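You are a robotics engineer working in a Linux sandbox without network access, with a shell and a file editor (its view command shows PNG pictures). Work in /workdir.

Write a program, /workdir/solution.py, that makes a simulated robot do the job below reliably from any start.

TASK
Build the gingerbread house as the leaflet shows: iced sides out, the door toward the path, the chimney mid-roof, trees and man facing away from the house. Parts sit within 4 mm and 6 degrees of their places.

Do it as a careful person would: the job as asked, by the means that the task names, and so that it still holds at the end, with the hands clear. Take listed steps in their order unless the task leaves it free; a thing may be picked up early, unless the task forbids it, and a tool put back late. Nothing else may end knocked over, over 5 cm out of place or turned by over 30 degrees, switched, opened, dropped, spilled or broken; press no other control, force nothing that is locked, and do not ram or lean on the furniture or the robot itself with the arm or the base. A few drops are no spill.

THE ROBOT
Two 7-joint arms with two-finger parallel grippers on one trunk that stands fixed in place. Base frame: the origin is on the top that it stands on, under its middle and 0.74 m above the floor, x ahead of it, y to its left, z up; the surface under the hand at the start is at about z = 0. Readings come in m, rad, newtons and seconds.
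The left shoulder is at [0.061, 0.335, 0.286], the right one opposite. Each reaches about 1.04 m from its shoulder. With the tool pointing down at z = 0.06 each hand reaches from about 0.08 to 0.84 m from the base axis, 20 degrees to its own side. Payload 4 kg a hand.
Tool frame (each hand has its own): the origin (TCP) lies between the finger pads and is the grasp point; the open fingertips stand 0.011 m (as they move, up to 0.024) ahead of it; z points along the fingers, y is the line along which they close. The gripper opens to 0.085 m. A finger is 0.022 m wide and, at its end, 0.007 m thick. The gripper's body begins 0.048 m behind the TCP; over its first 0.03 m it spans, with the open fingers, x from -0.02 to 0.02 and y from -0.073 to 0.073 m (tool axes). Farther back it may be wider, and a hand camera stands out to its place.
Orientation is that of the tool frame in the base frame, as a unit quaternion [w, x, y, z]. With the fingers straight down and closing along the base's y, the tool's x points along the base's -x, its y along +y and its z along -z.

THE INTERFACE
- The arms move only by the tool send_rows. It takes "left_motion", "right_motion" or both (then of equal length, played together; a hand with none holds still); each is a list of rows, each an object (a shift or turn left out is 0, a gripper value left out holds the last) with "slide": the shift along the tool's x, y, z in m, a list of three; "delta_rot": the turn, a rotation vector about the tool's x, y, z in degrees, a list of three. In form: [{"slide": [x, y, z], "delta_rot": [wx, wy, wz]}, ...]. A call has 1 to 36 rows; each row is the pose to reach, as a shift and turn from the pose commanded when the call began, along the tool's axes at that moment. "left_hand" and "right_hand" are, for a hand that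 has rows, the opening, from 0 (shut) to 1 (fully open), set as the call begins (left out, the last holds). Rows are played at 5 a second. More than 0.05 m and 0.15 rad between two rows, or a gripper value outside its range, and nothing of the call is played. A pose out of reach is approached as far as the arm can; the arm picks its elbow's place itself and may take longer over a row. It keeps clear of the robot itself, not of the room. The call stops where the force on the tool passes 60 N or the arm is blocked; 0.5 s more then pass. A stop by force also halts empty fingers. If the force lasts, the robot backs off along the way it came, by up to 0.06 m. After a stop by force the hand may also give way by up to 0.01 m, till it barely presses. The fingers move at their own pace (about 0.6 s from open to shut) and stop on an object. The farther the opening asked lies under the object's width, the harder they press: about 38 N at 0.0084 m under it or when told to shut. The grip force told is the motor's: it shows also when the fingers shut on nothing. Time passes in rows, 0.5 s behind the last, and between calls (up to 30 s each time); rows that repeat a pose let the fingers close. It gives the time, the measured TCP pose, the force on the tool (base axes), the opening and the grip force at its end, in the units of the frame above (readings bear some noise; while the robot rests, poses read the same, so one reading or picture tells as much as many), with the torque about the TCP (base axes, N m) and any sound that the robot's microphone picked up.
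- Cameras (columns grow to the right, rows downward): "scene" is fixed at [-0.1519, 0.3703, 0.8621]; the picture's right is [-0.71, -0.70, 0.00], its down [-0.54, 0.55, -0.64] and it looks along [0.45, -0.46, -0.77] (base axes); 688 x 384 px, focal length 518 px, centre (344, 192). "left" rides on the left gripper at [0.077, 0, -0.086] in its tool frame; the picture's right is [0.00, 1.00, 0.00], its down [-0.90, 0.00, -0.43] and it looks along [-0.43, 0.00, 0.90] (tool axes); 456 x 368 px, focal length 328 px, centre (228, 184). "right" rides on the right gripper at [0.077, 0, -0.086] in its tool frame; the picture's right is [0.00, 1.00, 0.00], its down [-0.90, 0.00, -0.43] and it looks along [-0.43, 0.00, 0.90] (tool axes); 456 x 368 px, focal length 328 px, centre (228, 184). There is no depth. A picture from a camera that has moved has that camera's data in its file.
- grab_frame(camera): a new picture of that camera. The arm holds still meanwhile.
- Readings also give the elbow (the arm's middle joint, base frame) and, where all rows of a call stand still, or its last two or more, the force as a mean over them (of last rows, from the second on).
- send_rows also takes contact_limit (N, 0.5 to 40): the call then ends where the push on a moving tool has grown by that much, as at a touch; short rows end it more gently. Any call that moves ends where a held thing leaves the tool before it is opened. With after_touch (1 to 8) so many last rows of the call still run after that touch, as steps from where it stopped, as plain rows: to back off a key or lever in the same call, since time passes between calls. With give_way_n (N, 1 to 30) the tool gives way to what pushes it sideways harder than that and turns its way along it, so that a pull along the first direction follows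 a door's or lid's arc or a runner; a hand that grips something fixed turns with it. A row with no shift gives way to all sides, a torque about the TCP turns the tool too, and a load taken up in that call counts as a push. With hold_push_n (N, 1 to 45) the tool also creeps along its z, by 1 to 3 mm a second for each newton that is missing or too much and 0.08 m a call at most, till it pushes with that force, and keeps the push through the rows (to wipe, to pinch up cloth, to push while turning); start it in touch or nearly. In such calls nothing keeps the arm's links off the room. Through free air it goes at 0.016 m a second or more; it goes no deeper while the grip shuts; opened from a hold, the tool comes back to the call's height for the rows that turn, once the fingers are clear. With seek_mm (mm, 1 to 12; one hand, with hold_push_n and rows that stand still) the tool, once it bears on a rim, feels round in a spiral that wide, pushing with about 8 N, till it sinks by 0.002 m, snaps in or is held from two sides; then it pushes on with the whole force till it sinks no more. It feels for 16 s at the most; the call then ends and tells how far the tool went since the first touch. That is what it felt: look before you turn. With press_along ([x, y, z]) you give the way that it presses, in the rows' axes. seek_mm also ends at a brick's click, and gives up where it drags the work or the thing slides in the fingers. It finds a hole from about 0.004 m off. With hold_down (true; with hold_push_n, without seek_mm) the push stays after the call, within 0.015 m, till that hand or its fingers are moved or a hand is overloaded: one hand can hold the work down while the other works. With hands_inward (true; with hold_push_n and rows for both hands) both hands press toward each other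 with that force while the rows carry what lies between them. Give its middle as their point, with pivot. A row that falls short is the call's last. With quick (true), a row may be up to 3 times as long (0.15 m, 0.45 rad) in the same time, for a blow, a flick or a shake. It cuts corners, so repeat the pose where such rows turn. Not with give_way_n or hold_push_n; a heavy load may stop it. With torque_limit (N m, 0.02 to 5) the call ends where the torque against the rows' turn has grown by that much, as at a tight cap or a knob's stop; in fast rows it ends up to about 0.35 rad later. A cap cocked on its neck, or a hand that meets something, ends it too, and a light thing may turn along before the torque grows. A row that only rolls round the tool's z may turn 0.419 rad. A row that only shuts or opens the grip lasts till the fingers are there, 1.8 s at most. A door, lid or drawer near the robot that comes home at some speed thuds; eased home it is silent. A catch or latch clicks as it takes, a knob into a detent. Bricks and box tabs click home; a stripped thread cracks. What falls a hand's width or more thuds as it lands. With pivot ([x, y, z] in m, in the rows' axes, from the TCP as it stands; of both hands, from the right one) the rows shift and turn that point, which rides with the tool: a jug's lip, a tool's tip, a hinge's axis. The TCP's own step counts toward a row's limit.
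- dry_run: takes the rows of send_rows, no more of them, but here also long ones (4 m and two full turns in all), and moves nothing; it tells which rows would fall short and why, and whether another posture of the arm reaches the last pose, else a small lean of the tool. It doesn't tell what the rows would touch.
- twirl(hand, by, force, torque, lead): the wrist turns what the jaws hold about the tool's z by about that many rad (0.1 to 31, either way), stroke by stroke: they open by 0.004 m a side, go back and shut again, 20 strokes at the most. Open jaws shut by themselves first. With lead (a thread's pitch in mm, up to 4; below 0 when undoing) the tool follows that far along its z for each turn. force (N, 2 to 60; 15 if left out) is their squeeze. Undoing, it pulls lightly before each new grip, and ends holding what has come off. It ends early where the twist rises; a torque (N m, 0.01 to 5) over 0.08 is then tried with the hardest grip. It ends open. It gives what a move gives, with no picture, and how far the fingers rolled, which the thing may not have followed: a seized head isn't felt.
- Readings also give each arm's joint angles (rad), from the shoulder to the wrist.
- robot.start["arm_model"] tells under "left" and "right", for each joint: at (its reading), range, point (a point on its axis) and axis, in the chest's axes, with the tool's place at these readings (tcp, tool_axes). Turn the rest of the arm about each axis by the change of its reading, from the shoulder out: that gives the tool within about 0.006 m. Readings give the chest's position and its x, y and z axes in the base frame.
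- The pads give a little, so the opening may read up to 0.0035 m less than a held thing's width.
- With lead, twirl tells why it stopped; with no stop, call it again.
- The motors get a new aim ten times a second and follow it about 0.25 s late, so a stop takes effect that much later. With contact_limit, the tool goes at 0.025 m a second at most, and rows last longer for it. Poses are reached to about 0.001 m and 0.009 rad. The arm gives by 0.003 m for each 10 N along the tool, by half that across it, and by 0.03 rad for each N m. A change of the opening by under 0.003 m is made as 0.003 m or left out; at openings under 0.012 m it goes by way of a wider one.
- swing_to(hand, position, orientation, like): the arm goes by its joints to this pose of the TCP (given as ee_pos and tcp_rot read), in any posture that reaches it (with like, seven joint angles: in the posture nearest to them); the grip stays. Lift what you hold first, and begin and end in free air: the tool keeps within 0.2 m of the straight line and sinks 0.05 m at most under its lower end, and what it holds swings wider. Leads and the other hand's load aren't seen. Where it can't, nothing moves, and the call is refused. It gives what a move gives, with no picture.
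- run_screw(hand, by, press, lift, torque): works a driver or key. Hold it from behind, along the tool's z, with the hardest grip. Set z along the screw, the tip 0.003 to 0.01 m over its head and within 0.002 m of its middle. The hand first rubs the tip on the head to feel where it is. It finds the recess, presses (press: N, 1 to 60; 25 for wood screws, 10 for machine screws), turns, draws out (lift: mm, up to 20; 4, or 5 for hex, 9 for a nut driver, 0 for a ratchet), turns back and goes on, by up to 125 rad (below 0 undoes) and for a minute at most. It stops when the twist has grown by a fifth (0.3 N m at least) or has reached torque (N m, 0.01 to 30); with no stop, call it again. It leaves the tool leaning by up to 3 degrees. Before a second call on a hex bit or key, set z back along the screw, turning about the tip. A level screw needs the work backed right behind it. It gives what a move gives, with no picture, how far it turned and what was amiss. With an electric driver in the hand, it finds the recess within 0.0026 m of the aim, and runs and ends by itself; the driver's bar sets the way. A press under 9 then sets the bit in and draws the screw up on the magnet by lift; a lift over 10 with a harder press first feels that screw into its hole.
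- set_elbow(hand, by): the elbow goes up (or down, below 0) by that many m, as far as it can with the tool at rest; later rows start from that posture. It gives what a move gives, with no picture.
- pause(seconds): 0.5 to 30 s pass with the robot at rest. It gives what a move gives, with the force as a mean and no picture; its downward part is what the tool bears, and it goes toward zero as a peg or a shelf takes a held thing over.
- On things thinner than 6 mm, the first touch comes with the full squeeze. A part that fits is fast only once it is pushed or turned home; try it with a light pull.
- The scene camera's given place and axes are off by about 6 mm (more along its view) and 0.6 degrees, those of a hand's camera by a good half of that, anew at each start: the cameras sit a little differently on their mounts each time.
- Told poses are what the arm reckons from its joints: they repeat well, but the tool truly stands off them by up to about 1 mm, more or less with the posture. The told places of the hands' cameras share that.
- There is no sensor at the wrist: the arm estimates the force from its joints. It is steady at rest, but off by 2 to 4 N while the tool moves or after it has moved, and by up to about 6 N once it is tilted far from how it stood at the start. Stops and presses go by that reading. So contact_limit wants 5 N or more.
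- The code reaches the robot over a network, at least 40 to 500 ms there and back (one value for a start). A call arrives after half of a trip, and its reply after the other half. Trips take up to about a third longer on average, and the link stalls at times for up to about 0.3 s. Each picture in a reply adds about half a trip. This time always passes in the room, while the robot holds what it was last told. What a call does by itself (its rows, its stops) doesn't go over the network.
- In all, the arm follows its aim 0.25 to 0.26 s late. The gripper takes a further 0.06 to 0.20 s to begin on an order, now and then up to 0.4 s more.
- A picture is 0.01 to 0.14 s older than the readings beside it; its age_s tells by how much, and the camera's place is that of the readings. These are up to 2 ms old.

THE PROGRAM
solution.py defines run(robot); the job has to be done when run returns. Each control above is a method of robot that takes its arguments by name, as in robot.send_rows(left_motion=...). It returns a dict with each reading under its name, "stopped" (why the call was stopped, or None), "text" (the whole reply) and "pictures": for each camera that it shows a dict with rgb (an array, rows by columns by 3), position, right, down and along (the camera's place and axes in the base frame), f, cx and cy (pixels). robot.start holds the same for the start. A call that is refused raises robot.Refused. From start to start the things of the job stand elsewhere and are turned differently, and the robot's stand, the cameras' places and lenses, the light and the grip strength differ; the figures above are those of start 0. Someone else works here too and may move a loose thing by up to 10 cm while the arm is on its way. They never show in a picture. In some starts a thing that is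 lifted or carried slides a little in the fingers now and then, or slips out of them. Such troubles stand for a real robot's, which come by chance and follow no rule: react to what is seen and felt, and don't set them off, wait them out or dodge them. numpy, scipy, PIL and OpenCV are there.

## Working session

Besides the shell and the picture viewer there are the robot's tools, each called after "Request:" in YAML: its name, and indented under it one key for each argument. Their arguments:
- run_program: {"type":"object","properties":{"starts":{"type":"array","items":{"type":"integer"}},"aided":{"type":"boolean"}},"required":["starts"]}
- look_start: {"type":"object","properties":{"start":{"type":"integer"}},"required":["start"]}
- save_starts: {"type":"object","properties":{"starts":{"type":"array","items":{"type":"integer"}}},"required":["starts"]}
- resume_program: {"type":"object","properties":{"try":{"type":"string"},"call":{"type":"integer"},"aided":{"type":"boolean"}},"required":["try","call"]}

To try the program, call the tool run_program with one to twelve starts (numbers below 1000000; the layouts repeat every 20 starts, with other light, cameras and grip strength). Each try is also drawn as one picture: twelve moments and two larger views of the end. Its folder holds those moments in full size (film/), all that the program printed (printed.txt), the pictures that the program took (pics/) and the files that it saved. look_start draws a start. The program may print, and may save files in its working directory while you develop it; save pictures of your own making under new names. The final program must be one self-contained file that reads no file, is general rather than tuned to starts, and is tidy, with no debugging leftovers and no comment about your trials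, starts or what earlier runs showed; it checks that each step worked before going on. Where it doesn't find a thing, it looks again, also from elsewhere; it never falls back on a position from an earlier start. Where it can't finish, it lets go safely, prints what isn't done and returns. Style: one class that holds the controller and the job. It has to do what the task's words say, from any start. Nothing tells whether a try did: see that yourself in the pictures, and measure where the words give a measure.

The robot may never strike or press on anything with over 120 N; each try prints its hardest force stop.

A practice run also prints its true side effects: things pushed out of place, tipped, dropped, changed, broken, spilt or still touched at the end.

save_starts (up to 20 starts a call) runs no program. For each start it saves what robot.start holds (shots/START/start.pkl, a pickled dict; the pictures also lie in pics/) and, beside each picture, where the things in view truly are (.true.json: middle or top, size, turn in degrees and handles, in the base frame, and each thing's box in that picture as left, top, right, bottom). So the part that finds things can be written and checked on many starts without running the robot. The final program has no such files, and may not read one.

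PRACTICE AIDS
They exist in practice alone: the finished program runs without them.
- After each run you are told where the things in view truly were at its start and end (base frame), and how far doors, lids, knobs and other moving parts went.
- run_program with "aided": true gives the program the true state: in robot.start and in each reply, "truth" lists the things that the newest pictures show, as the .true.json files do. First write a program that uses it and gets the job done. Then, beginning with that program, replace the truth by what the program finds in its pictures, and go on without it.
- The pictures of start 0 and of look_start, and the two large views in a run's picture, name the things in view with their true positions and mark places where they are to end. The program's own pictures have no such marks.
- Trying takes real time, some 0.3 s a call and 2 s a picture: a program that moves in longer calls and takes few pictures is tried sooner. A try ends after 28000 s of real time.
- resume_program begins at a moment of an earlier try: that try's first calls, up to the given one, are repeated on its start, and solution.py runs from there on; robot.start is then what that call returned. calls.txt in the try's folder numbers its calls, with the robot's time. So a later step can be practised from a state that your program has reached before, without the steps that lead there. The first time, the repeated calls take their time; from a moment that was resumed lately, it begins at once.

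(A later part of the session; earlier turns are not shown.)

```bash
cd /workdir && sed -n 1,400p src/f_job.py
```

```text
# ---------------------------------------------------------------- the job

SLOPE = turn(x=-50) @ shift(0, -3, -73.2)
# The leaflet's steps: the part, its pose on the cake board, how far it slides down into place and
# on how many of the first steps it rests.
STEPS = [("wall", SLOTS["wall"][0], 9, 0), ("wall", SLOTS["wall"][1], 9, 0),
         ("door gable", shift(y=-10), 63, 2), ("window gable", shift(y=70) @ turn(z=180), 63, 2),
         ("roof", shift(0, 30, 100) @ turn(z=90) @ SLOPE, 17, 4), ("roof", shift(0, 30, 100) @ turn(z=-90) @ SLOPE, 17, 4),
         ("chimney", shift(0, 30, 95.5), 12, 6),
         ("tree", SLOTS["tree"][0], 9, 0), ("tree", SLOTS["tree"][1], 9, 0), ("man", SLOTS["man"][0], 9, 0)]
FAMILIES = [("door gable", "window gable"), ("wall",), ("roof",), ("tree", "man"), ("chimney",)]
BOARD_TOP, CAKE_TOP = 12.0, 22.0
HOVER = 70.0
HAND_OVER = 6.0
AKIN = (25, 25, 30, 10, 10, 10)
WIGGLES = [(0, 0), (0, 0), (1.3, 0), (-1.3, 0), (0, 1.2), (0, -1.2)]
TRIES, SETBACKS = 7, 16


class Setback(Exception):
    """A step did not go as planned."""


class HouseBuilder:
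    def __init__(self, robot):
        self.robot = robot
        self.rng = np.random.default_rng(0)
        self.hands = [SimpleNamespace(name=name, arm=arm_of(robot.start, name), bias=np.zeros(3), mount=np.eye(4),
                                      tint=None, load=None, parked=False) for name in ("left", "right")]
        self.steps = [SimpleNamespace(kind=kind, entry=entry, rests_on=rests_on, part=None, tries=0,
                                      poses=[pose, pose @ turn(z=180)] if kind == "chimney" else [pose])
                      for kind, pose, entry, rests_on in STEPS]
        self.parts = [SimpleNamespace(kind=step.kind, pose=None, last=None) for step in self.steps]
        self.cake = self.board = None
        self.doubts = []
        self.read(robot.start)

    # ------------------------------------------------------------ moving the hands

    def read(self, reply):
        for hand in self.hands:
            rotation = Rotation.from_quat(np.roll(reply[f"{hand.name}_tcp_rot"], -1)).as_matrix()
            hand.pose = frame(rotation, 1000 * np.array(reply[f"{hand.name}_ee_pos"]) + hand.bias)
            hand.joints = np.array(reply[f"{hand.name}_joint angles"])
            hand.opening = 1000 * reply[f"{hand.name}_gripper_width"]
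            hand.squeeze = reply[f"{hand.name}_gripper_force"]
            if hand.load:
                hand.load.part.pose = hand.pose @ hand.load.pose

    def other(self, hand):
        return self.hands[hand is self.hands[0]]

    def rows(self, hand, poses):
        steps = [offset(hand.pose, pose) for pose in poses]
        return {f"{hand.name}_motion": [{"slide": (step[:3] / 1000).tolist(), "delta_rot": step[3:].tolist()} for step in steps]}

    def play(self, hand, poses, **options):
        """Sends the tool through the poses. Tells whether it got to the last one without a touch."""
        hand.parked = False
        for first in range(0, len(poses), 20):
            some = poses[first:first + 20]
            reply = self.robot.send_rows(**self.rows(hand, some + some[-1:]), **options)
            self.read(reply)
            stop = reply["stopped"] or ""
            if hand.load and "left the tool" in stop:
                raise self.dropped(hand)
            if stop and "contact_limit" in options:
                return False
            if stop:
                raise Setback(f"the {hand.name} hand was stopped")
        if norm(offset(hand.pose, poses[-1])) > 6:
            raise Setback(f"the {hand.name} hand did not get where it was sent")
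        return True

    def in_reach(self, hand, poses):
        """Whether the robot itself expects to get through these poses."""
        some = poses[::-(len(poses) // 36 + 1)][::-1]
        return "fall short" not in self.robot.dry_run(**self.rows(hand, some))["text"]

    def move(self, hand, pose, length=15.0, **options):
        return self.play(hand, between(hand.pose, pose, length), **options)

    def set_fingers(self, hand, opening):
        self.read(self.robot.send_rows(**self.rows(hand, [hand.pose] * 3), **{f"{hand.name}_hand": opening / 85}))

    def route(self, hand, target):
        """Poses that lead to the target the way that the joints like, over whatever stands between."""
        strain, joints = posture(hand.arm, target)
        if np.isinf(strain):
            raise Setback(f"the {hand.name} hand cannot reach where it should go")
        shares = np.linspace(0, 1, 25)
        path = forward(hand.arm, hand.joints + np.outer(shares, joints - hand.joints))[0]
        first, last = offset(path[0], hand.pose), offset(path[-1], target)
        path = np.array([pose @ nudge(first + share * (last - first)) for pose, share in zip(path, shares)])
        path[:, 2, 3] = np.linspace(hand.pose[2, 3], target[2, 3], len(path))
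        lifts = self.lifts(self.bulk(hand), path)
        needed = maximum_filter(np.where(lifts > 0, path[:, 2, 3] + lifts, 0), 9)
        path[:, 2, 3] = uniform_filter(np.maximum(path[:, 2, 3], needed), 5, mode="nearest")
        length, angle = (25, 5) if hand.load else (38, 6.5)
        return paced([hand.pose, *path, target], length, angle)

    def travel(self, hand, target):
        self.play(hand, self.route(hand, target))

    def park(self, hand):
        if not hand.parked:
            side = hand.arm.side
            self.travel(hand, shift(270, 500 * side, 300) @ turn(z=130 * side) @ DOWN)
            hand.parked = True

    # ------------------------------------------------------------ the room for the hands

    def ground(self, points, inset=0.0):
        """The height of the table or board under the points, if each board were that much smaller all round."""
        heights = np.zeros(points.shape[:-1])
        for pose, half in ((self.board, (149, 329)), (self.cake, (99.5, 99.5))):
            if pose is not None:
                heights[(np.abs(moved(inv(pose), points)[..., :2]) + inset < half).all(axis=-1)] = pose[2, 3]
        return heights

    def floor(self, points):
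        """The ground, with a slope behind the parts board that keeps the hands off the leaflet."""
        if self.board is None:
            return self.ground(points)
        return np.maximum(self.ground(points), ((moved(inv(self.board), points)[..., 0] - 158) / 0.45).clip(0, 270))

    def things(self, without=()):
        """Kind and pose of the boards and of the parts whose places are known."""
        parts = [(part.kind, part.pose) for part in self.parts if all(part is not skipped for skipped in without)]
        boards = [("table", self.board), ("board", self.board), ("cake", self.cake)]
        return [(kind, pose) for kind, pose in boards + parts if pose is not None]

    def obstacles(self, without=()):
        cloud = np.concatenate([np.zeros((0, 3))] + [moved(pose, shape_of(kind).cloud) for kind, pose in self.things(without)])
        return cloud[cloud[:, 2] > self.ground(cloud) + 2]

    def bulk(self, hand):
        """Points all over the hand and its load, in the tool frame."""
        points = hand_shape(round(hand.opening)).cloud
        return np.r_[points, moved(hand.load.pose, shape_of(hand.load.part.kind).cloud[::3])] if hand.load else points

    def lifts(self, points, poses, margin=30, without=()):
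        """How much higher each pose has to be for these points to keep that margin from everything."""
        corner, cell = np.array([-200, -800]), 5
        grid = np.mgrid[corner[0]:1000:cell, corner[1]:800:cell, 0:1].squeeze(3).transpose(1, 2, 0).astype(float)
        heights = self.floor(grid).clip(115 if margin and any(part.pose is None for part in self.parts) else 0)

        def cells(cloud):
            index = ((cloud[..., :2] - corner) / cell).round().astype(int).clip(0, np.array(heights.shape) - 1)
            return index[..., 0], index[..., 1]

        cloud = self.obstacles([*without, *(hand.load.part for hand in self.hands if hand.load)])
        np.maximum.at(heights, cells(cloud), cloud[:, 2])
        heights = cv2.dilate(heights, cv2.getStructuringElement(cv2.MORPH_ELLIPSE, (margin // 3 + 1,) * 2))
        clouds = np.array([moved(pose, points) for pose in poses])
        return (heights[cells(clouds)] + margin - clouds[..., 2]).max(axis=1)

    # ------------------------------------------------------------ looking

    def look(self, hand):
        picture = self.robot.grab_frame(camera=hand.name)["pictures"][hand.name]
        told = frame(true_rotation([picture[axis] for axis in ("right", "down", "along")]),
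                     1000 * np.array(picture["position"]))
        tool = told @ inv(CAMERA)
        hand.bias, hand.pose = hand.bias + tool[:3, 3] - hand.pose[:3, 3], tool
        white = white_of(picture["rgb"])
        rgb = (picture["rgb"] / (white if hand.tint is None else hand.tint * white.mean())).astype(np.float32)
        return SimpleNamespace(pose=told @ hand.mount, tool=tool, focal=picture["f"], rgb=rgb, shares=colour_shares(rgb),
                               centre=np.array([picture["cx"], picture["cy"]]) - 0.5, tint=white / white.mean(),
                               hands=[(hand_shape(round(each.opening)), each.pose) for each in self.hands])

    def look_at(self, hand, point, distance, yaw, tilt=0.0):
        """A picture of the point from that far, or farther where things stand in the way; None if out of reach."""
        poses = [shift(*point) @ turn(z=yaw) @ turn(y=tilt) @ DOWN @ frame(CAMERA[:3, :3]) @ shift(z=-distance - more)
                 @ inv(CAMERA) for more in range(0, 120, 20)]
        for pose, lift in zip(poses, self.lifts(self.bulk(hand), poses)):
            if lift <= 0 and np.isfinite(posture(hand.arm, pose)[0]):
                self.travel(hand, pose)
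                return self.look(hand)
        return None

    def looks(self, hand, aims):
        """Pictures with the open hand; the aims' yaws count toward the hand's own side."""
        self.park(self.other(hand))
        if hand.opening < 80:
            self.set_fingers(hand, 85)
        views = [self.look_at(hand, point, distance, yaw * hand.arm.side, tilt) for point, distance, yaw, tilt in aims]
        return [view for view in views if view]

    def ring(self, hand):
        """Pictures of the cake board from three sides."""
        return self.looks(hand, [(self.cake[:3, 3] + (0, aside * hand.arm.side, 0), distance, yaw, 10)
                                 for aside, distance, yaw in ((-20, 300, 90), (50, 250, 180), (50, 250, 0))])

    def backdrops(self, views, things):
        """For each picture, a drawing of the hands and of these things."""
        drawings = []
        for view in views:
            drawings.append(blank(view.rgb.shape[:2]))
            for shape, pose in view.hands + [(shape_of(kind), pose) for kind, pose in things]:
                draw(drawings[-1], view, shape, pose)
        return drawings

    def evidence(self, views, things):
        backdrops = self.backdrops(views, things)
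        return views, backdrops, [score_planes(view, backdrop) for view, backdrop in zip(views, backdrops)]

    # ------------------------------------------------------------ knowing where things are

    def find_board(self, views, kind, colour, top, things):
        """The fit of the cake board or parts board, wherever it lies."""
        evidence = self.evidence(views, things)
        grid = np.mgrid[40:600:5, -450:450:5, 0:1].reshape(3, -1).T + (0, 0, top + 2)
        spots = likely_spots(*evidence, grid, colour)
        bottom = top + shape_of(kind).corners[:, 2].min()
        guesses = seek(*evidence, kind, colour, spots, lambda points: np.full(points.shape[:-1], bottom), self.rng)
        found = best_fit(*evidence, kind, guesses) if guesses else None
        return levelled(found.pose, top) if found and found.support > 0.38 else None

    def find_cake(self, hand):
        for y, yaw in ((0, 90), (180, 90), (-180, 90), (0, 10), (0, 170)):
            views = self.looks(hand, [((320, y * hand.arm.side, 20), 380, yaw, 0)])
            pose = self.find_board(views, "cake", PINK, CAKE_TOP, []) if views else None
            if pose is not None:
                return self.put_cake(pose)
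        raise Setback("the cake board is not to be seen")

    def put_cake(self, pose):
        """Notes where the cake board lies, and with it all that stands on it."""
        for step in self.steps:
            if step.part:
                step.part.pose = pose @ inv(self.cake) @ step.part.pose
        self.cake = pose

    def calibrate(self, hand, views):
        """Finds how the camera truly sits on its mount from its pictures of the cake board. Tells whether they show it."""
        standing = [(step.kind, step.part.pose) for step in self.steps if step.part]
        found = fit(views, self.backdrops(views, standing), shape_of("cake"), self.cake, (5, 5, 0.3, 0.05, 0.05, 3),
                    (12, 8, 5, 3, 2), (4, 4, 4, 0.5, 0.5, 0.5) if hand.tint is None else (0.2, 0.2, 0.2, 0.02, 0.02, 0.02))
        if found.support < 0.55:
            return False
        self.put_cake(levelled(found.pose, CAKE_TOP))
        if hand.tint is None:
            hand.mount, hand.tint = found.mount, np.median([view.tint for view in views], axis=0)
            for view in views:
                view.pose = view.pose @ found.mount
        return True

    def circle_cake(self, hand):
        """Pictures from around the cake board, which is looked for if it isn't where it was."""
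        for attempt in range(3):
            if attempt or self.cake is None:
                self.find_cake(hand)
            views = self.ring(hand)
            if views and self.calibrate(hand, views):
                return views
        raise Setback("the cake board is not to be made out")

    def track_cake(self, views, step):
        """Measures the cake board anew, together with the parts that the step rests on."""
        under = self.steps[:step.rests_on]
        shape = make_shape(shape_of("cake").faces
                           + [face for each in under for face in placed(each.poses[0], shape_of(each.kind).faces)])
        things = [thing for thing in self.things([each.part for each in under]) if thing[0] != "cake"]
        backdrops = self.backdrops(views, things)
        found = max((fit(views, backdrops, shape, self.cake, (3, 3, 0.5, 0.1, 0.1, 2), reaches)
                     for reaches in ((4, 3, 2), (10, 6, 4, 2))), key=lambda found: found.support)
        if found.support < 0.55:
            raise Setback("the cake board or the house is not as it was")
        self.put_cake(levelled(found.pose, CAKE_TOP))

    def refit(self, part, views, spread):
        planes = [score_planes(view) for view in views]
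        return rated_fit(views, self.backdrops(views, self.things([part])), planes, part.kind, part.pose, spread)

    def miss(self, step, pose):
        """How far a part at that pose is from the step's place; up to 1 counts as there."""
        middle = shift(*shape_of(step.kind).middle)
        errors = [offset(self.cake @ goal @ middle, pose @ middle) for goal in step.poses]
        return min(max(norm(error[:3]) / 3.3, norm(error[3:]) / 5) for error in errors)

    def tick_off(self):
        for step in self.steps:
            step.part = next((part for part in self.parts if part.kind == step.kind and part.pose is not None
                              and self.miss(step, part.pose) <= 1), None)

    def covered(self, step):
        """Whether a part stands in its place on top of this step's."""
        return any(later.part and any(step is each for each in self.steps[:later.rests_on]) for later in self.steps)

    def confirm_parts(self, views):
        """Measures the known parts anew, from the top of the house down, and forgets those that are gone."""
        standing = [step.part for step in self.steps[::-1] if step.part]
        for part in standing + [part for part in self.parts if all(part is not each for each in standing)]:
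            if part.pose is None or any(step.part is part and self.covered(step) for step in self.steps):
                continue
            found = self.refit(part, views, (4, 4, 4, 4, 4, 4))
            if found.length > 12:
                part.last, part.pose = part.pose, found.pose if found.sure else None
                self.tick_off()

    def unexplained(self, evidence):
        """Points in the room at which the pictures show gingerbread that no known part explains."""
        grid = np.mgrid[20:600:5, -450:450:5, 3:165:6].reshape(3, -1).T.astype(float)
        return likely_spots(*evidence, grid[grid[:, 2] > self.floor(grid)], BROWN)

    def usual_places(self, part):
        """Where the part was last seen, the racks, and in or beside its places on the cake board."""
        racks = [self.board @ shift(x, y) @ turn(z=yaw) for x, y, _, _ in RACKS for yaw in (-90, 90)]
        goals = [self.cake @ shift(y=y) @ step.poses[0] for step in self.steps if step.kind == part.kind and not step.part
                 for y in range(-48, 49, 8)]
        return np.array(racks + goals + ([] if part.last is None else [part.last]))

    def search_parts(self, views):
        """Looks for the missing parts in their usual places, then in whatever gingerbread is left unexplained."""
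        in_vain = {family: [] for family in FAMILIES}
        for attempt, family, part in product(range(4), FAMILIES, self.parts):
            if part.pose is not None or part.kind not in family:
                continue
            evidence = self.evidence(views, self.things())
            if attempt:
                spots = self.unexplained(evidence)
                for middle in in_vain[family]:
                    spots = spots[norm(spots - middle, axis=1) > 25]
                guesses = seek(*evidence, part.kind, BROWN, spots, partial(self.ground, inset=5), self.rng)
            else:
                guesses = self.usual_places(part)
                gains = agreement(*evidence, shape_of(part.kind), guesses)[0]
                guesses = [guesses[i] for i in np.argsort(-gains)[:2] if gains[i] > 0]
            if not guesses:
                continue
            missing = {each.kind: each for each in self.parts if each.pose is None and each.kind in family}
            best = max((best_fit(*evidence, kind, guesses) for kind in missing), key=lambda found: (found.sure, found.merit))
            if best.sure:
                missing[best.kind].kind, part.kind, part.pose = part.kind, best.kind, best.pose
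            elif attempt > 1:
                in_vain[family].append(moved(guesses[0], shape_of(part.kind).middle))

    def tell_apart(self, views, parts):
        """With all the others drawn in, settles which way round each part is, and which of its family."""
        for family in FAMILIES:
            members = [part for part in parts if part.kind in family and part.pose is not None]
            fits = []
            for part in members:
                evidence = self.evidence(views, self.things([part]))
                fits.append({kind: best_fit(*evidence, kind, [part.pose]) for kind in family})
            best = max(permutations(part.kind for part in members),
                       key=lambda kinds: sum(found[kind].merit for found, kind in zip(fits, kinds)))
            for part, found, kind in zip(members, fits, best):
                part.kind, part.pose = kind, found[kind].pose if found[kind].sure else None

    def take_stock(self, views):
        self.confirm_parts(views)
        missing = [part for part in self.parts if part.pose is None]
        self.search_parts(views)
        self.tell_apart(views, missing)
        self.tick_off()
        return all(part.pose is not None for part in self.parts)

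    def survey(self):
        """Finds the boards and all parts; while one is missing, from more places."""
        views = []
        hands = sorted(self.hands, key=lambda hand: hand.parked)
        for hand in hands:
            y = hand.arm.side
            views += self.circle_cake(hand)
            views += self.looks(hand, [((320, 220 * y, 20), 380, 25, 0), ((320, 200 * y, 20), 380, 90, 0),
                                       ((370, 270 * y, 20), 380, 150, 0)])
        for attempt in range(3):
            if self.board is None:
                self.board = self.find_board(views, "board", SLATE, BOARD_TOP, self.things())
        if self.board is None:
            raise Setback("the parts board is not to be seen")
        if self.board[0, 0] < 0:
            self.board = self.board @ turn(z=180)
        for hand in hands[::-1]:
            if self.take_stock(views):
                return
            y = hand.arm.side
            views += self.looks(hand, [((200, 300 * y, 10), 300, 100, 0), ((160, 60 * y, 10), 300, 170, 0),
                                       ((470, 60 * y, 10), 320, 10, 0), ((470, 330 * y, 10), 320, 30, 0),
                                       (self.cake[:3, 3], 280, 270, 0)])
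        self.take_stock(views)

    # ------------------------------------------------------------ choosing hand and grasp

    def effort(self, hand, grasp, tool, cloud, least_gap=1.5):
        """What it costs to have the tool there with that grasp: infinite without room or reach."""
        corners = moved(tool, hand_shape(round(grasp.width)).corners)
        if tool[2, 2] > -0.4 or (corners[:, 2] - self.floor(corners)).min() < 0.5:
            return np.inf
        passing = (tool, tool @ shift(z=-25), tool @ shift(z=-HOVER), shift(z=20) @ tool)
        gap = min(hand_gap(tool, grasp.width, cloud), *(hand_gap(pose, grasp.opening, cloud) for pose in passing))
        if gap < least_gap:
            return np.inf
        strain = max(posture(hand.arm, pose)[0] for pose in (tool, shift(z=40) @ tool @ shift(z=-HOVER)))
        from_other_arm = norm((moved(tool, (0, 0, -WRIST)) - self.other(hand).arm.points[1])[:2])
        return strain + max(6 - gap, 0) ** 2 / 10 + max(200 - from_other_arm, 0) ** 2 / 900

    def doubt(self, hand, tool):
```

```bash
cd /workdir && sed -n 400,800p src/f_job.py
```

```text
    def doubt(self, hand, tool):
        """What speaks against gripping there: that it was tried before, or is out of reach."""
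        return sum(weight for who, pose, weight in self.doubts if who is hand and norm(offset(pose, tool) / AKIN) < 1)

    def best_goal(self, hand, grasp, step, cloud, least_gap=1.5):
        """The cost and the pose of the easiest way round to set the part in."""
        return min(((self.effort(hand, grasp, self.cake @ goal @ grasp.pose, cloud, least_gap), goal) for goal in step.poses),
                   key=lambda option: option[0])

    def best_way(self, step, part):
        """The hand and grasp that bring this part to its place, if need be by way of the other hand."""
        cloud, picks = self.obstacles([part]), []
        best = SimpleNamespace(cost=np.inf, step=step, part=part, push=None)
        for grasp, hand in product(grasps_on(part), self.hands):
            if grasp.cost > best.cost:
                break
            tool = part.pose @ grasp.pose
            cost = grasp.cost + self.effort(hand, grasp, tool, cloud) + self.doubt(hand, tool)
            cost += 0.1 * hand.parked + 0.2 * (part.pose[1, 3] * hand.arm.side < 0)
            if cost < best.cost:
                picks.append((cost, hand, grasp))
                cost += self.best_goal(hand, grasp, step, cloud)[0]
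            if cost < best.cost:
                best = altered(best, cost=cost, hand=hand, grasp=grasp, two_hands=False)
        for cost, hand, grasp in sorted(picks, key=lambda pick: pick[0])[:8]:
            if cost + HAND_OVER < best.cost:
                cost += HAND_OVER + self.meeting(hand, grasp, grasp.pose, part, step)[0]
                if cost < best.cost:
                    best = altered(best, cost=cost, hand=hand, grasp=grasp, two_hands=True)
        return best

    def pushes(self, part):
        """Hand, grasp and shift of the straight pushes with shut fingers that the part has room for, the shortest first."""
        shape, cloud, pose = shape_of(part.kind), self.obstacles([part]), part.pose
        points, core = moved(pose, shape.cloud), 0.85 * shape.cloud + 0.15 * shape.middle
        for length, angle in product((15, 30, 45, 60), range(0, 360, 30)):
            axes = shift(*moved(pose, shape.middle)[:2]) @ turn(z=heading(pose) + angle)
            shifts = [shift(*axes[:3, 0] * done) for done in range(0, length + 6, 5)]
            lifts = self.lifts(core, [each @ pose for each in shifts[:-1]], 0, [part])
            if lifts.max() > max(lifts[0], 0) + 4 or not self.ground(moved(axes, (length, 0, 0)), 10):
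                continue
            along, across, up = moved(inv(axes), points).T
            edge = along[np.abs(across) < 9].min()
            tip = axes @ shift(edge - 17, 0, up[(np.abs(across) < 9) & (along < edge + 4)].min() + 2)
            options = []
            for hand, spin in product(self.hands, range(0, 360, 90)):
                tool = tip @ turn(z=spin) @ DOWN @ shift(z=-fingertip(0))
                fist = SimpleNamespace(pose=inv(pose) @ tool, width=0, opening=0)
                if hand_gap(tool, 0, points) > 1:
                    cost = max(self.effort(hand, fist, each @ tool, cloud) for each in shifts[::2])
                    options.append((cost + self.doubt(hand, tool), hand, fist, shifts[-1]))
            cost, *push = min(options, key=lambda option: option[0], default=[np.inf])
            if cost < 20:
                yield push

    def way_to_free(self, step, part):
        """A push after which a part that cannot be gripped now can be."""
        pose = part.pose
        for hand, fist, push in self.pushes(part):
            part.pose = push @ pose
            way, part.pose = self.best_way(step, part), pose
            if np.isfinite(way.cost):
                return altered(way, hand=hand, grasp=fist, push=push)
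        return None

    def plan(self, step):
        """The best way to do the step that leaves a good way to do its twin, or None. Strays go first."""
        parts = self.free_parts(step)
        twins = [each for each in self.steps if each.kind == step.kind and each is not step and not each.part]
        ways = [self.best_way(step, part) for part in parts]
        for way in ways:
            way.cost += sum(min(self.best_way(twin, part).cost, 40) for twin in twins for part in parts if part is not way.part)
        best = min(ways, key=lambda way: way.cost - 50 * self.strays(way.part))
        return best if np.isfinite(best.cost) else next(filter(None, (self.way_to_free(step, part) for part in parts)), None)

    def free_parts(self, step):
        return [part for part in self.parts if part.kind == step.kind and part.pose is not None
                and all(each.part is not part for each in self.steps)]

    def strays(self, part):
        """Whether the part lies over the cake board, where it is in the way."""
        return bool((np.abs(moved(inv(self.cake) @ part.pose, shape_of(part.kind).corners)[:, :2]).max(axis=1) < 95).any())

    def meeting(self, giver, first, held, part, step):
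        """Cost, grasp and the part's pose for handing it over; held is the giver's tool in the part's frame."""
        taker, cloud = self.other(giver), self.obstacles([part])
        fingers = np.concatenate([moved(held @ shift(z=-back), hand_shape(round(first.opening)).edge_points)
                                  for back in (0, 15)])
        best = (np.inf, None, None)
        for grasp in grasps_of(step.kind):
            if grasp.cost + 2 > best[0]:
                break
            gap = min(hand_gap(grasp.pose @ shift(z=-back), grasp.opening, fingers) for back in (0, 25))
            cost = grasp.cost + max(12 - gap, 0) / 3 + self.best_goal(taker, grasp, step, cloud)[0] if gap > 4 else np.inf
            if not cost + 2 < best[0]:
                continue
            across = unit(grasp.pose[:3, 2] - held[:3, 2]) * giver.arm.side
            up = -grasp.pose[:3, 2] - held[:3, 2] + 0.1 * held[:3, 0]
            up = unit(up - across * (up @ across))
            upright = frame(np.array([np.cross(across, up), across, up])) @ shift(*-shape_of(step.kind).middle)
            points = np.r_[moved(held, hand_shape(85).cloud), moved(grasp.pose, hand_shape(85).cloud), shape_of(step.kind).corners]
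            pitches = range(0, 360, 45) if grasp.pose[:3, 2] @ held[:3, 2] < -0.9 else (-25, 0, 25)
            poses = [shift(x, y, 100) @ turn(y=pitch) @ upright for x, y, pitch in product((290, 370), (-150, 150), pitches)]
            for pose, lift in zip(poses, self.lifts(points, poses)):
                pose = shift(z=lift + 1) @ pose
                strain = sum(max(posture(hand.arm, pose @ tool @ shift(z=-back))[0] for back in (0, 120))
                             for hand, tool in ((giver, held), (taker, grasp.pose)))
                if cost + strain + pose[2, 3] / 100 < best[0]:
                    best = (cost + strain + pose[2, 3] / 100, grasp, pose)
        return best

    # ------------------------------------------------------------ handling parts

    def dropped(self, hand):
        load, hand.load = hand.load, None
        load.part.last, load.part.pose = load.source, None
        return Setback(f"the {load.part.kind} slipped out of the {hand.name} hand")

    def withdraw(self, hand, distance=HOVER):
        """Opens the fingers and draws them back along themselves."""
        hand.load = None
        self.set_fingers(hand, hand.grasp.opening)
        clear = hand.pose @ shift(z=-30)
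        self.play(hand, between(hand.pose, clear, 8) + between(clear, hand.pose @ shift(z=-distance), 20))

    def close_up(self, hand, part):
        """Measures a part from close by; where the picture allows it, as resting squarely on the ground."""
        views, shape, before = [self.look(hand)], shape_of(part.kind), part.pose
        found = self.refit(part, views, (3, 3, 2, 2, 2, 3))
        if not found.sure:
            raise Setback(f"the {part.kind} is not where it was")
        up = found.pose[2, :3]
        upright = np.abs(up) == np.abs(up).max()
        squared = frame(Rotation.align_vectors(up, up * upright)[0].as_matrix())
        pose = found.pose @ shift(*shape.middle) @ squared @ shift(*-shape.middle)
        corners = moved(pose, shape.corners)
        part.pose = shift(z=(self.ground(corners) - corners[:, 2]).max()) @ pose
        resting = self.refit(part, views, np.r_[np.where(upright, 0.4, 3), np.where(upright, 3, 0.2)])
        at_rest = (norm(offset(found.pose, resting.pose)) < 8 and resting.support > found.support - 0.04
                   and norm((before - resting.pose)[2, :3]) < 0.055)
        part.pose = resting.pose if at_rest else found.pose

    def approach(self, hand, part, grasp, distance=HOVER):
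        """Opens the fingers for the grasp, starting from shut, and brings them that far before the part."""
        hand.grasp = grasp
        self.set_fingers(hand, 0)
        self.set_fingers(hand, grasp.opening)
        self.travel(hand, part.pose @ grasp.pose @ shift(z=-distance))

    def shove(self, hand, part, push):
        """From the hand's place above: sets the shut fingers down beside the part and pushes it along."""
        if self.move(hand, part.pose @ hand.grasp.pose, 5, contact_limit=7):
            self.move(hand, push @ hand.pose, 3, contact_limit=6)
            self.move(hand, shift(*-4 * unit(push[:3, 3])) @ hand.pose)
        self.withdraw(hand)
        part.last, part.pose = push @ part.pose, None

    def grip(self, hand, part):
        """From the hand's place before the part: looks at it once more, closes in and grips it lightly."""
        grasp = hand.grasp
        for _ in range(3):
            self.close_up(hand, part)
            source, tool = part.pose, part.pose @ grasp.pose
            if norm(offset(hand.pose, tool @ shift(z=-HOVER))) < 5:
                break
            self.move(hand, tool @ shift(z=-HOVER))
        near = tool @ shift(z=10 - HOVER)
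        self.play(hand, between(hand.pose, near, 5) + between(near, tool, 5), contact_limit=7)
        for tighter in (0, 1.2, 2.4) if norm(offset(hand.pose, tool)[:3]) < 4 else ():
            self.set_fingers(hand, grasp.shut - tighter)
            if hand.squeeze > 2:
                hold = nudge(offset(hand.pose, tool) * (1, 0, 1, 0, 1, 0)) @ inv(grasp.pose)
                hand.load = SimpleNamespace(part=part, source=source, first=hold, pose=hold, rim=None)
                if grasp.hold == "face":
                    hand.load.rim = note_rim(*self.behind_load(hand, self.look(hand)), hold)
                return
            self.set_fingers(hand, grasp.opening)
        self.withdraw(hand)
        raise Setback(f"the {hand.name} hand got no hold on the {part.kind}")

    def behind_load(self, hand, view):
        return view, self.backdrops([view], self.things([hand.load.part]))[0], hand.load.part.kind

    def measure_load(self, hand, view, pressed=False):
        """Finds how the part sits in the fingers."""
        load, grasp, seen = hand.load, hand.grasp, self.behind_load(hand, view)
        squeeze = (min(hand.opening / grasp.width, 1) - 1.01, 0.25 / grasp.width)
        if load.rim:
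            slips = (find_slip(*seen, load.rim, pressed), load.rim.slip)
            found, as_before = (fit_held(*seen, slipped(slip[None]) @ load.first, (0.1, 0.5, 0.1, 0.7, 0.1, 0.7), squeeze)
                                for slip in slips)
            if found.support < min(as_before.support, 0.6):
                found = as_before
            else:
                load.rim.slip = slips[0]
        else:
            found = fit_held(*seen, [load.first], (1, 0.7, 1, 1.5, 1.5, 1.5), squeeze)
            if found.support < 0.7:
                spread = (3, 1, 3, 1.5, 1.5, 1.5) if grasp.hold == "body" else (4, 1, 4, 6, 6, 6)
                shifted = fit_held(*seen, [load.first, *likely_holds(*seen, grasp)], spread, squeeze)
                if shifted.support > found.support + 0.1:
                    found, load.first = shifted, inv(view.tool) @ shifted.pose
        if found.support < 0.4:
            raise Setback(f"the {load.part.kind} sits badly in the hand") if hand.squeeze > 1 else self.dropped(hand)
        load.pose, load.part.pose = inv(view.tool) @ found.pose, found.pose

    def pick(self, hand, part):
        self.grip(hand, part)
        self.move(hand, shift(z=20) @ hand.pose, 6)
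        self.move(hand, shift(z=max(self.lifts(self.bulk(hand), [hand.pose])[0], 10)) @ hand.pose, 25)
        self.measure_load(hand, self.look(hand))

    def hand_over(self, giver, step):
        taker, part = self.other(giver), giver.load.part
        cost, grasp, pose = self.meeting(giver, giver.grasp, inv(giver.load.pose), part, step)
        if np.isinf(cost):
            raise Setback(f"the {part.kind} cannot be handed over")
        self.travel(giver, pose @ inv(giver.load.pose))
        self.measure_load(giver, self.look(giver))
        self.approach(taker, part, grasp, 120)
        self.move(taker, part.pose @ grasp.pose @ shift(z=-HOVER))
        self.grip(taker, part)
        self.withdraw(giver, 120)
        self.park(giver)
        self.measure_load(taker, self.look(taker))

    def place_for(self, hand, step):
        """The load's pose on the cake board, given how it now sits in the fingers."""
        grasp = altered(hand.grasp, pose=inv(hand.load.pose))
        cost, pose = self.best_goal(hand, grasp, step, self.obstacles([hand.load.part]), 0)
        if np.isinf(cost):
            raise Setback(f"the {step.kind} has moved in the fingers so that it cannot be set in")
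        return pose @ shift(z=1.3 if step.kind == "roof" else 0)

    def tool_over(self, hand, place, height):
        return shift(z=height) @ self.cake @ place @ inv(hand.load.pose)

    def line_up(self, hand, step, place):
        """Brings the load close over its place, measuring both anew on the way down."""
        for height, allowed in ((step.entry + 40, 4), (step.entry + 6, 1.5)):
            for _ in range(3):
                if norm(offset(hand.pose, self.tool_over(hand, place, height))) > 2:
                    self.move(hand, self.tool_over(hand, place, height), 10)
                view = self.look(hand)
                self.measure_load(hand, view)
                self.track_cake([view], step)
                goal, pose = self.cake @ place, hand.load.part.pose
                if norm(np.r_[(goal - pose)[:2, 3], offset(pose, goal)[3:]]) < allowed:
                    break
                self.place_for(hand, step)

    def seat(self, hand, step, place):
        """Lowers the load till it is home; where it catches, again a little to the side. Tells whether it is home."""
        load, height, tilt, aside = hand.load, step.entry + 3, 0.0, np.zeros(2)
        for wiggle, allowed in zip(WIGGLES, np.linspace(0.75, 1.4, len(WIGGLES))):
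            aside = aside + (1.2 * np.sign(tilt), 0) if abs(tilt) > 1.5 else np.array(wiggle)
            depth = 4 + load.rim.slip[1].clip(0, 4) if load.rim and step.kind != "roof" else 1.5
            top, near, home = (self.tool_over(hand, place @ shift(*aside), z) for z in (height, min(height, 9), -depth))
            self.move(hand, top, 3)
            self.play(hand, between(top, near, 3) + between(near, home, 1.5), contact_limit=6)
            self.measure_load(hand, self.look(hand), pressed=True)
            if self.miss(step, load.part.pose) < allowed:
                return True
            height = (load.part.pose - self.cake @ place)[2, 3] + 3
            tilt = offset(self.cake @ place, load.part.pose)[4]
        self.move(hand, shift(z=max(step.entry + 15 - height, 5)) @ hand.pose, 5)
        return False

    def set_in(self, hand, step):
        """Lines the load up over its place, lowers it till it is seated and lets go."""
        place = self.place_for(hand, step)
        self.travel(hand, self.tool_over(hand, place, step.entry + 40))
        for _ in range(2):
            self.line_up(hand, step, place)
            if self.seat(hand, step, place):
                return self.withdraw(hand)
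        raise Setback(f"the {step.kind} does not go into its place")

    def check(self, hand, part, step):
        """Measures a part that was just set in, from where the hand is and from its side."""
        views = [self.look(hand)]
        middle = moved(part.pose, shape_of(part.kind).middle)
        outward = -part.pose[:3, 1]
        yaw = np.degrees(np.arctan2(-outward[1], -outward[0]))
        side = self.look_at(hand, middle, 200, yaw) or self.look_at(hand, middle, 200, yaw + 180)
        views += [side] if side else []
        self.track_cake(views, step)
        found = self.refit(part, views, (3, 3, 3, 3, 3, 3))
        part.pose = found.pose
        if not found.sure or self.miss(step, part.pose) > 1:
            raise Setback(f"the {part.kind} is not in its place")
        self.tick_off()

    def carry_out(self, way):
        hand, part, step = way.hand, way.part, way.step
        step.tries += 1
        self.doubts.append((hand, part.pose @ way.grasp.pose, 1))
        self.approach(hand, part, way.grasp)
        if way.push is not None:
            self.shove(hand, part, way.push)
            raise Setback(f"the {part.kind} had to be pushed to where it can be gripped")
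        self.pick(hand, part)
        if way.two_hands:
            self.hand_over(hand, step)
            hand = self.other(hand)
        self.set_in(hand, step)
        self.check(hand, part, step)

    def put_back(self, hand):
        """Lowers the load where it was taken till it touches, and lets go."""
        self.park(self.other(hand))
        tool = hand.load.source @ inv(hand.load.pose)
        self.travel(hand, shift(z=max(self.lifts(self.bulk(hand), [tool])[0], 0)) @ tool)
        points = moved(hand.pose, self.bulk(hand))
        self.move(hand, shift(z=(self.ground(points) - points[:, 2]).max() - 2) @ hand.pose, 3, contact_limit=6)
        self.withdraw(hand)

    # ------------------------------------------------------------ the whole job

    def due(self, step):
        return (not step.part and step.tries < TRIES and self.free_parts(step) and not self.covered(step)
                and all(each.part for each in self.steps[:step.rests_on]))

    def next_way(self):
        """The way to do the first step that can be done now, with the hand that isn't needed parked."""
        for step in filter(self.due, self.steps):
            while way := self.plan(step):
                hand, tool = way.hand, way.part.pose @ way.grasp.pose
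                self.park(self.other(hand))
                if self.doubt(hand, tool) >= 20 or self.in_reach(hand, self.route(hand, tool @ shift(z=-HOVER)) + [tool]):
                    return way
                self.doubts.append((hand, tool, 20))
        return None

    def build(self):
        known = inspected = False
        setbacks = 0
        while setbacks < SETBACKS:
            try:
                for hand in self.hands:
                    if hand.load:
                        self.put_back(hand)
                if not known:
                    self.survey()
                way = self.next_way()
                if way:
                    inspected = False
                    self.carry_out(way)
                    known = all(step.part for step in takewhile(lambda step: step is not way.step, self.steps))
                elif inspected:
                    break
                else:
                    inspected = True
                    self.confirm_parts(self.circle_cake(min(self.hands, key=lambda hand: hand.parked)))
                    known = all(step.part for step in self.steps)
            except (Setback, self.robot.Refused) as reason:
                print(f"Looking again: {reason}.")
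                setbacks, known = setbacks + 1, False
        self.finish()

    def finish(self):
        for hand in self.hands:
            try:
                if hand.load:
                    self.put_back(hand)
                self.park(hand)
            except (Setback, self.robot.Refused) as reason:
                print(f"The {hand.name} hand stays where it is: {reason}.")
        undone = [step.kind for step in self.steps if not step.part]
        print(f"Not in place: {', '.join(undone)}." if undone else "The gingerbread house is built.")


def run(robot):
    HouseBuilder(robot).build()
```

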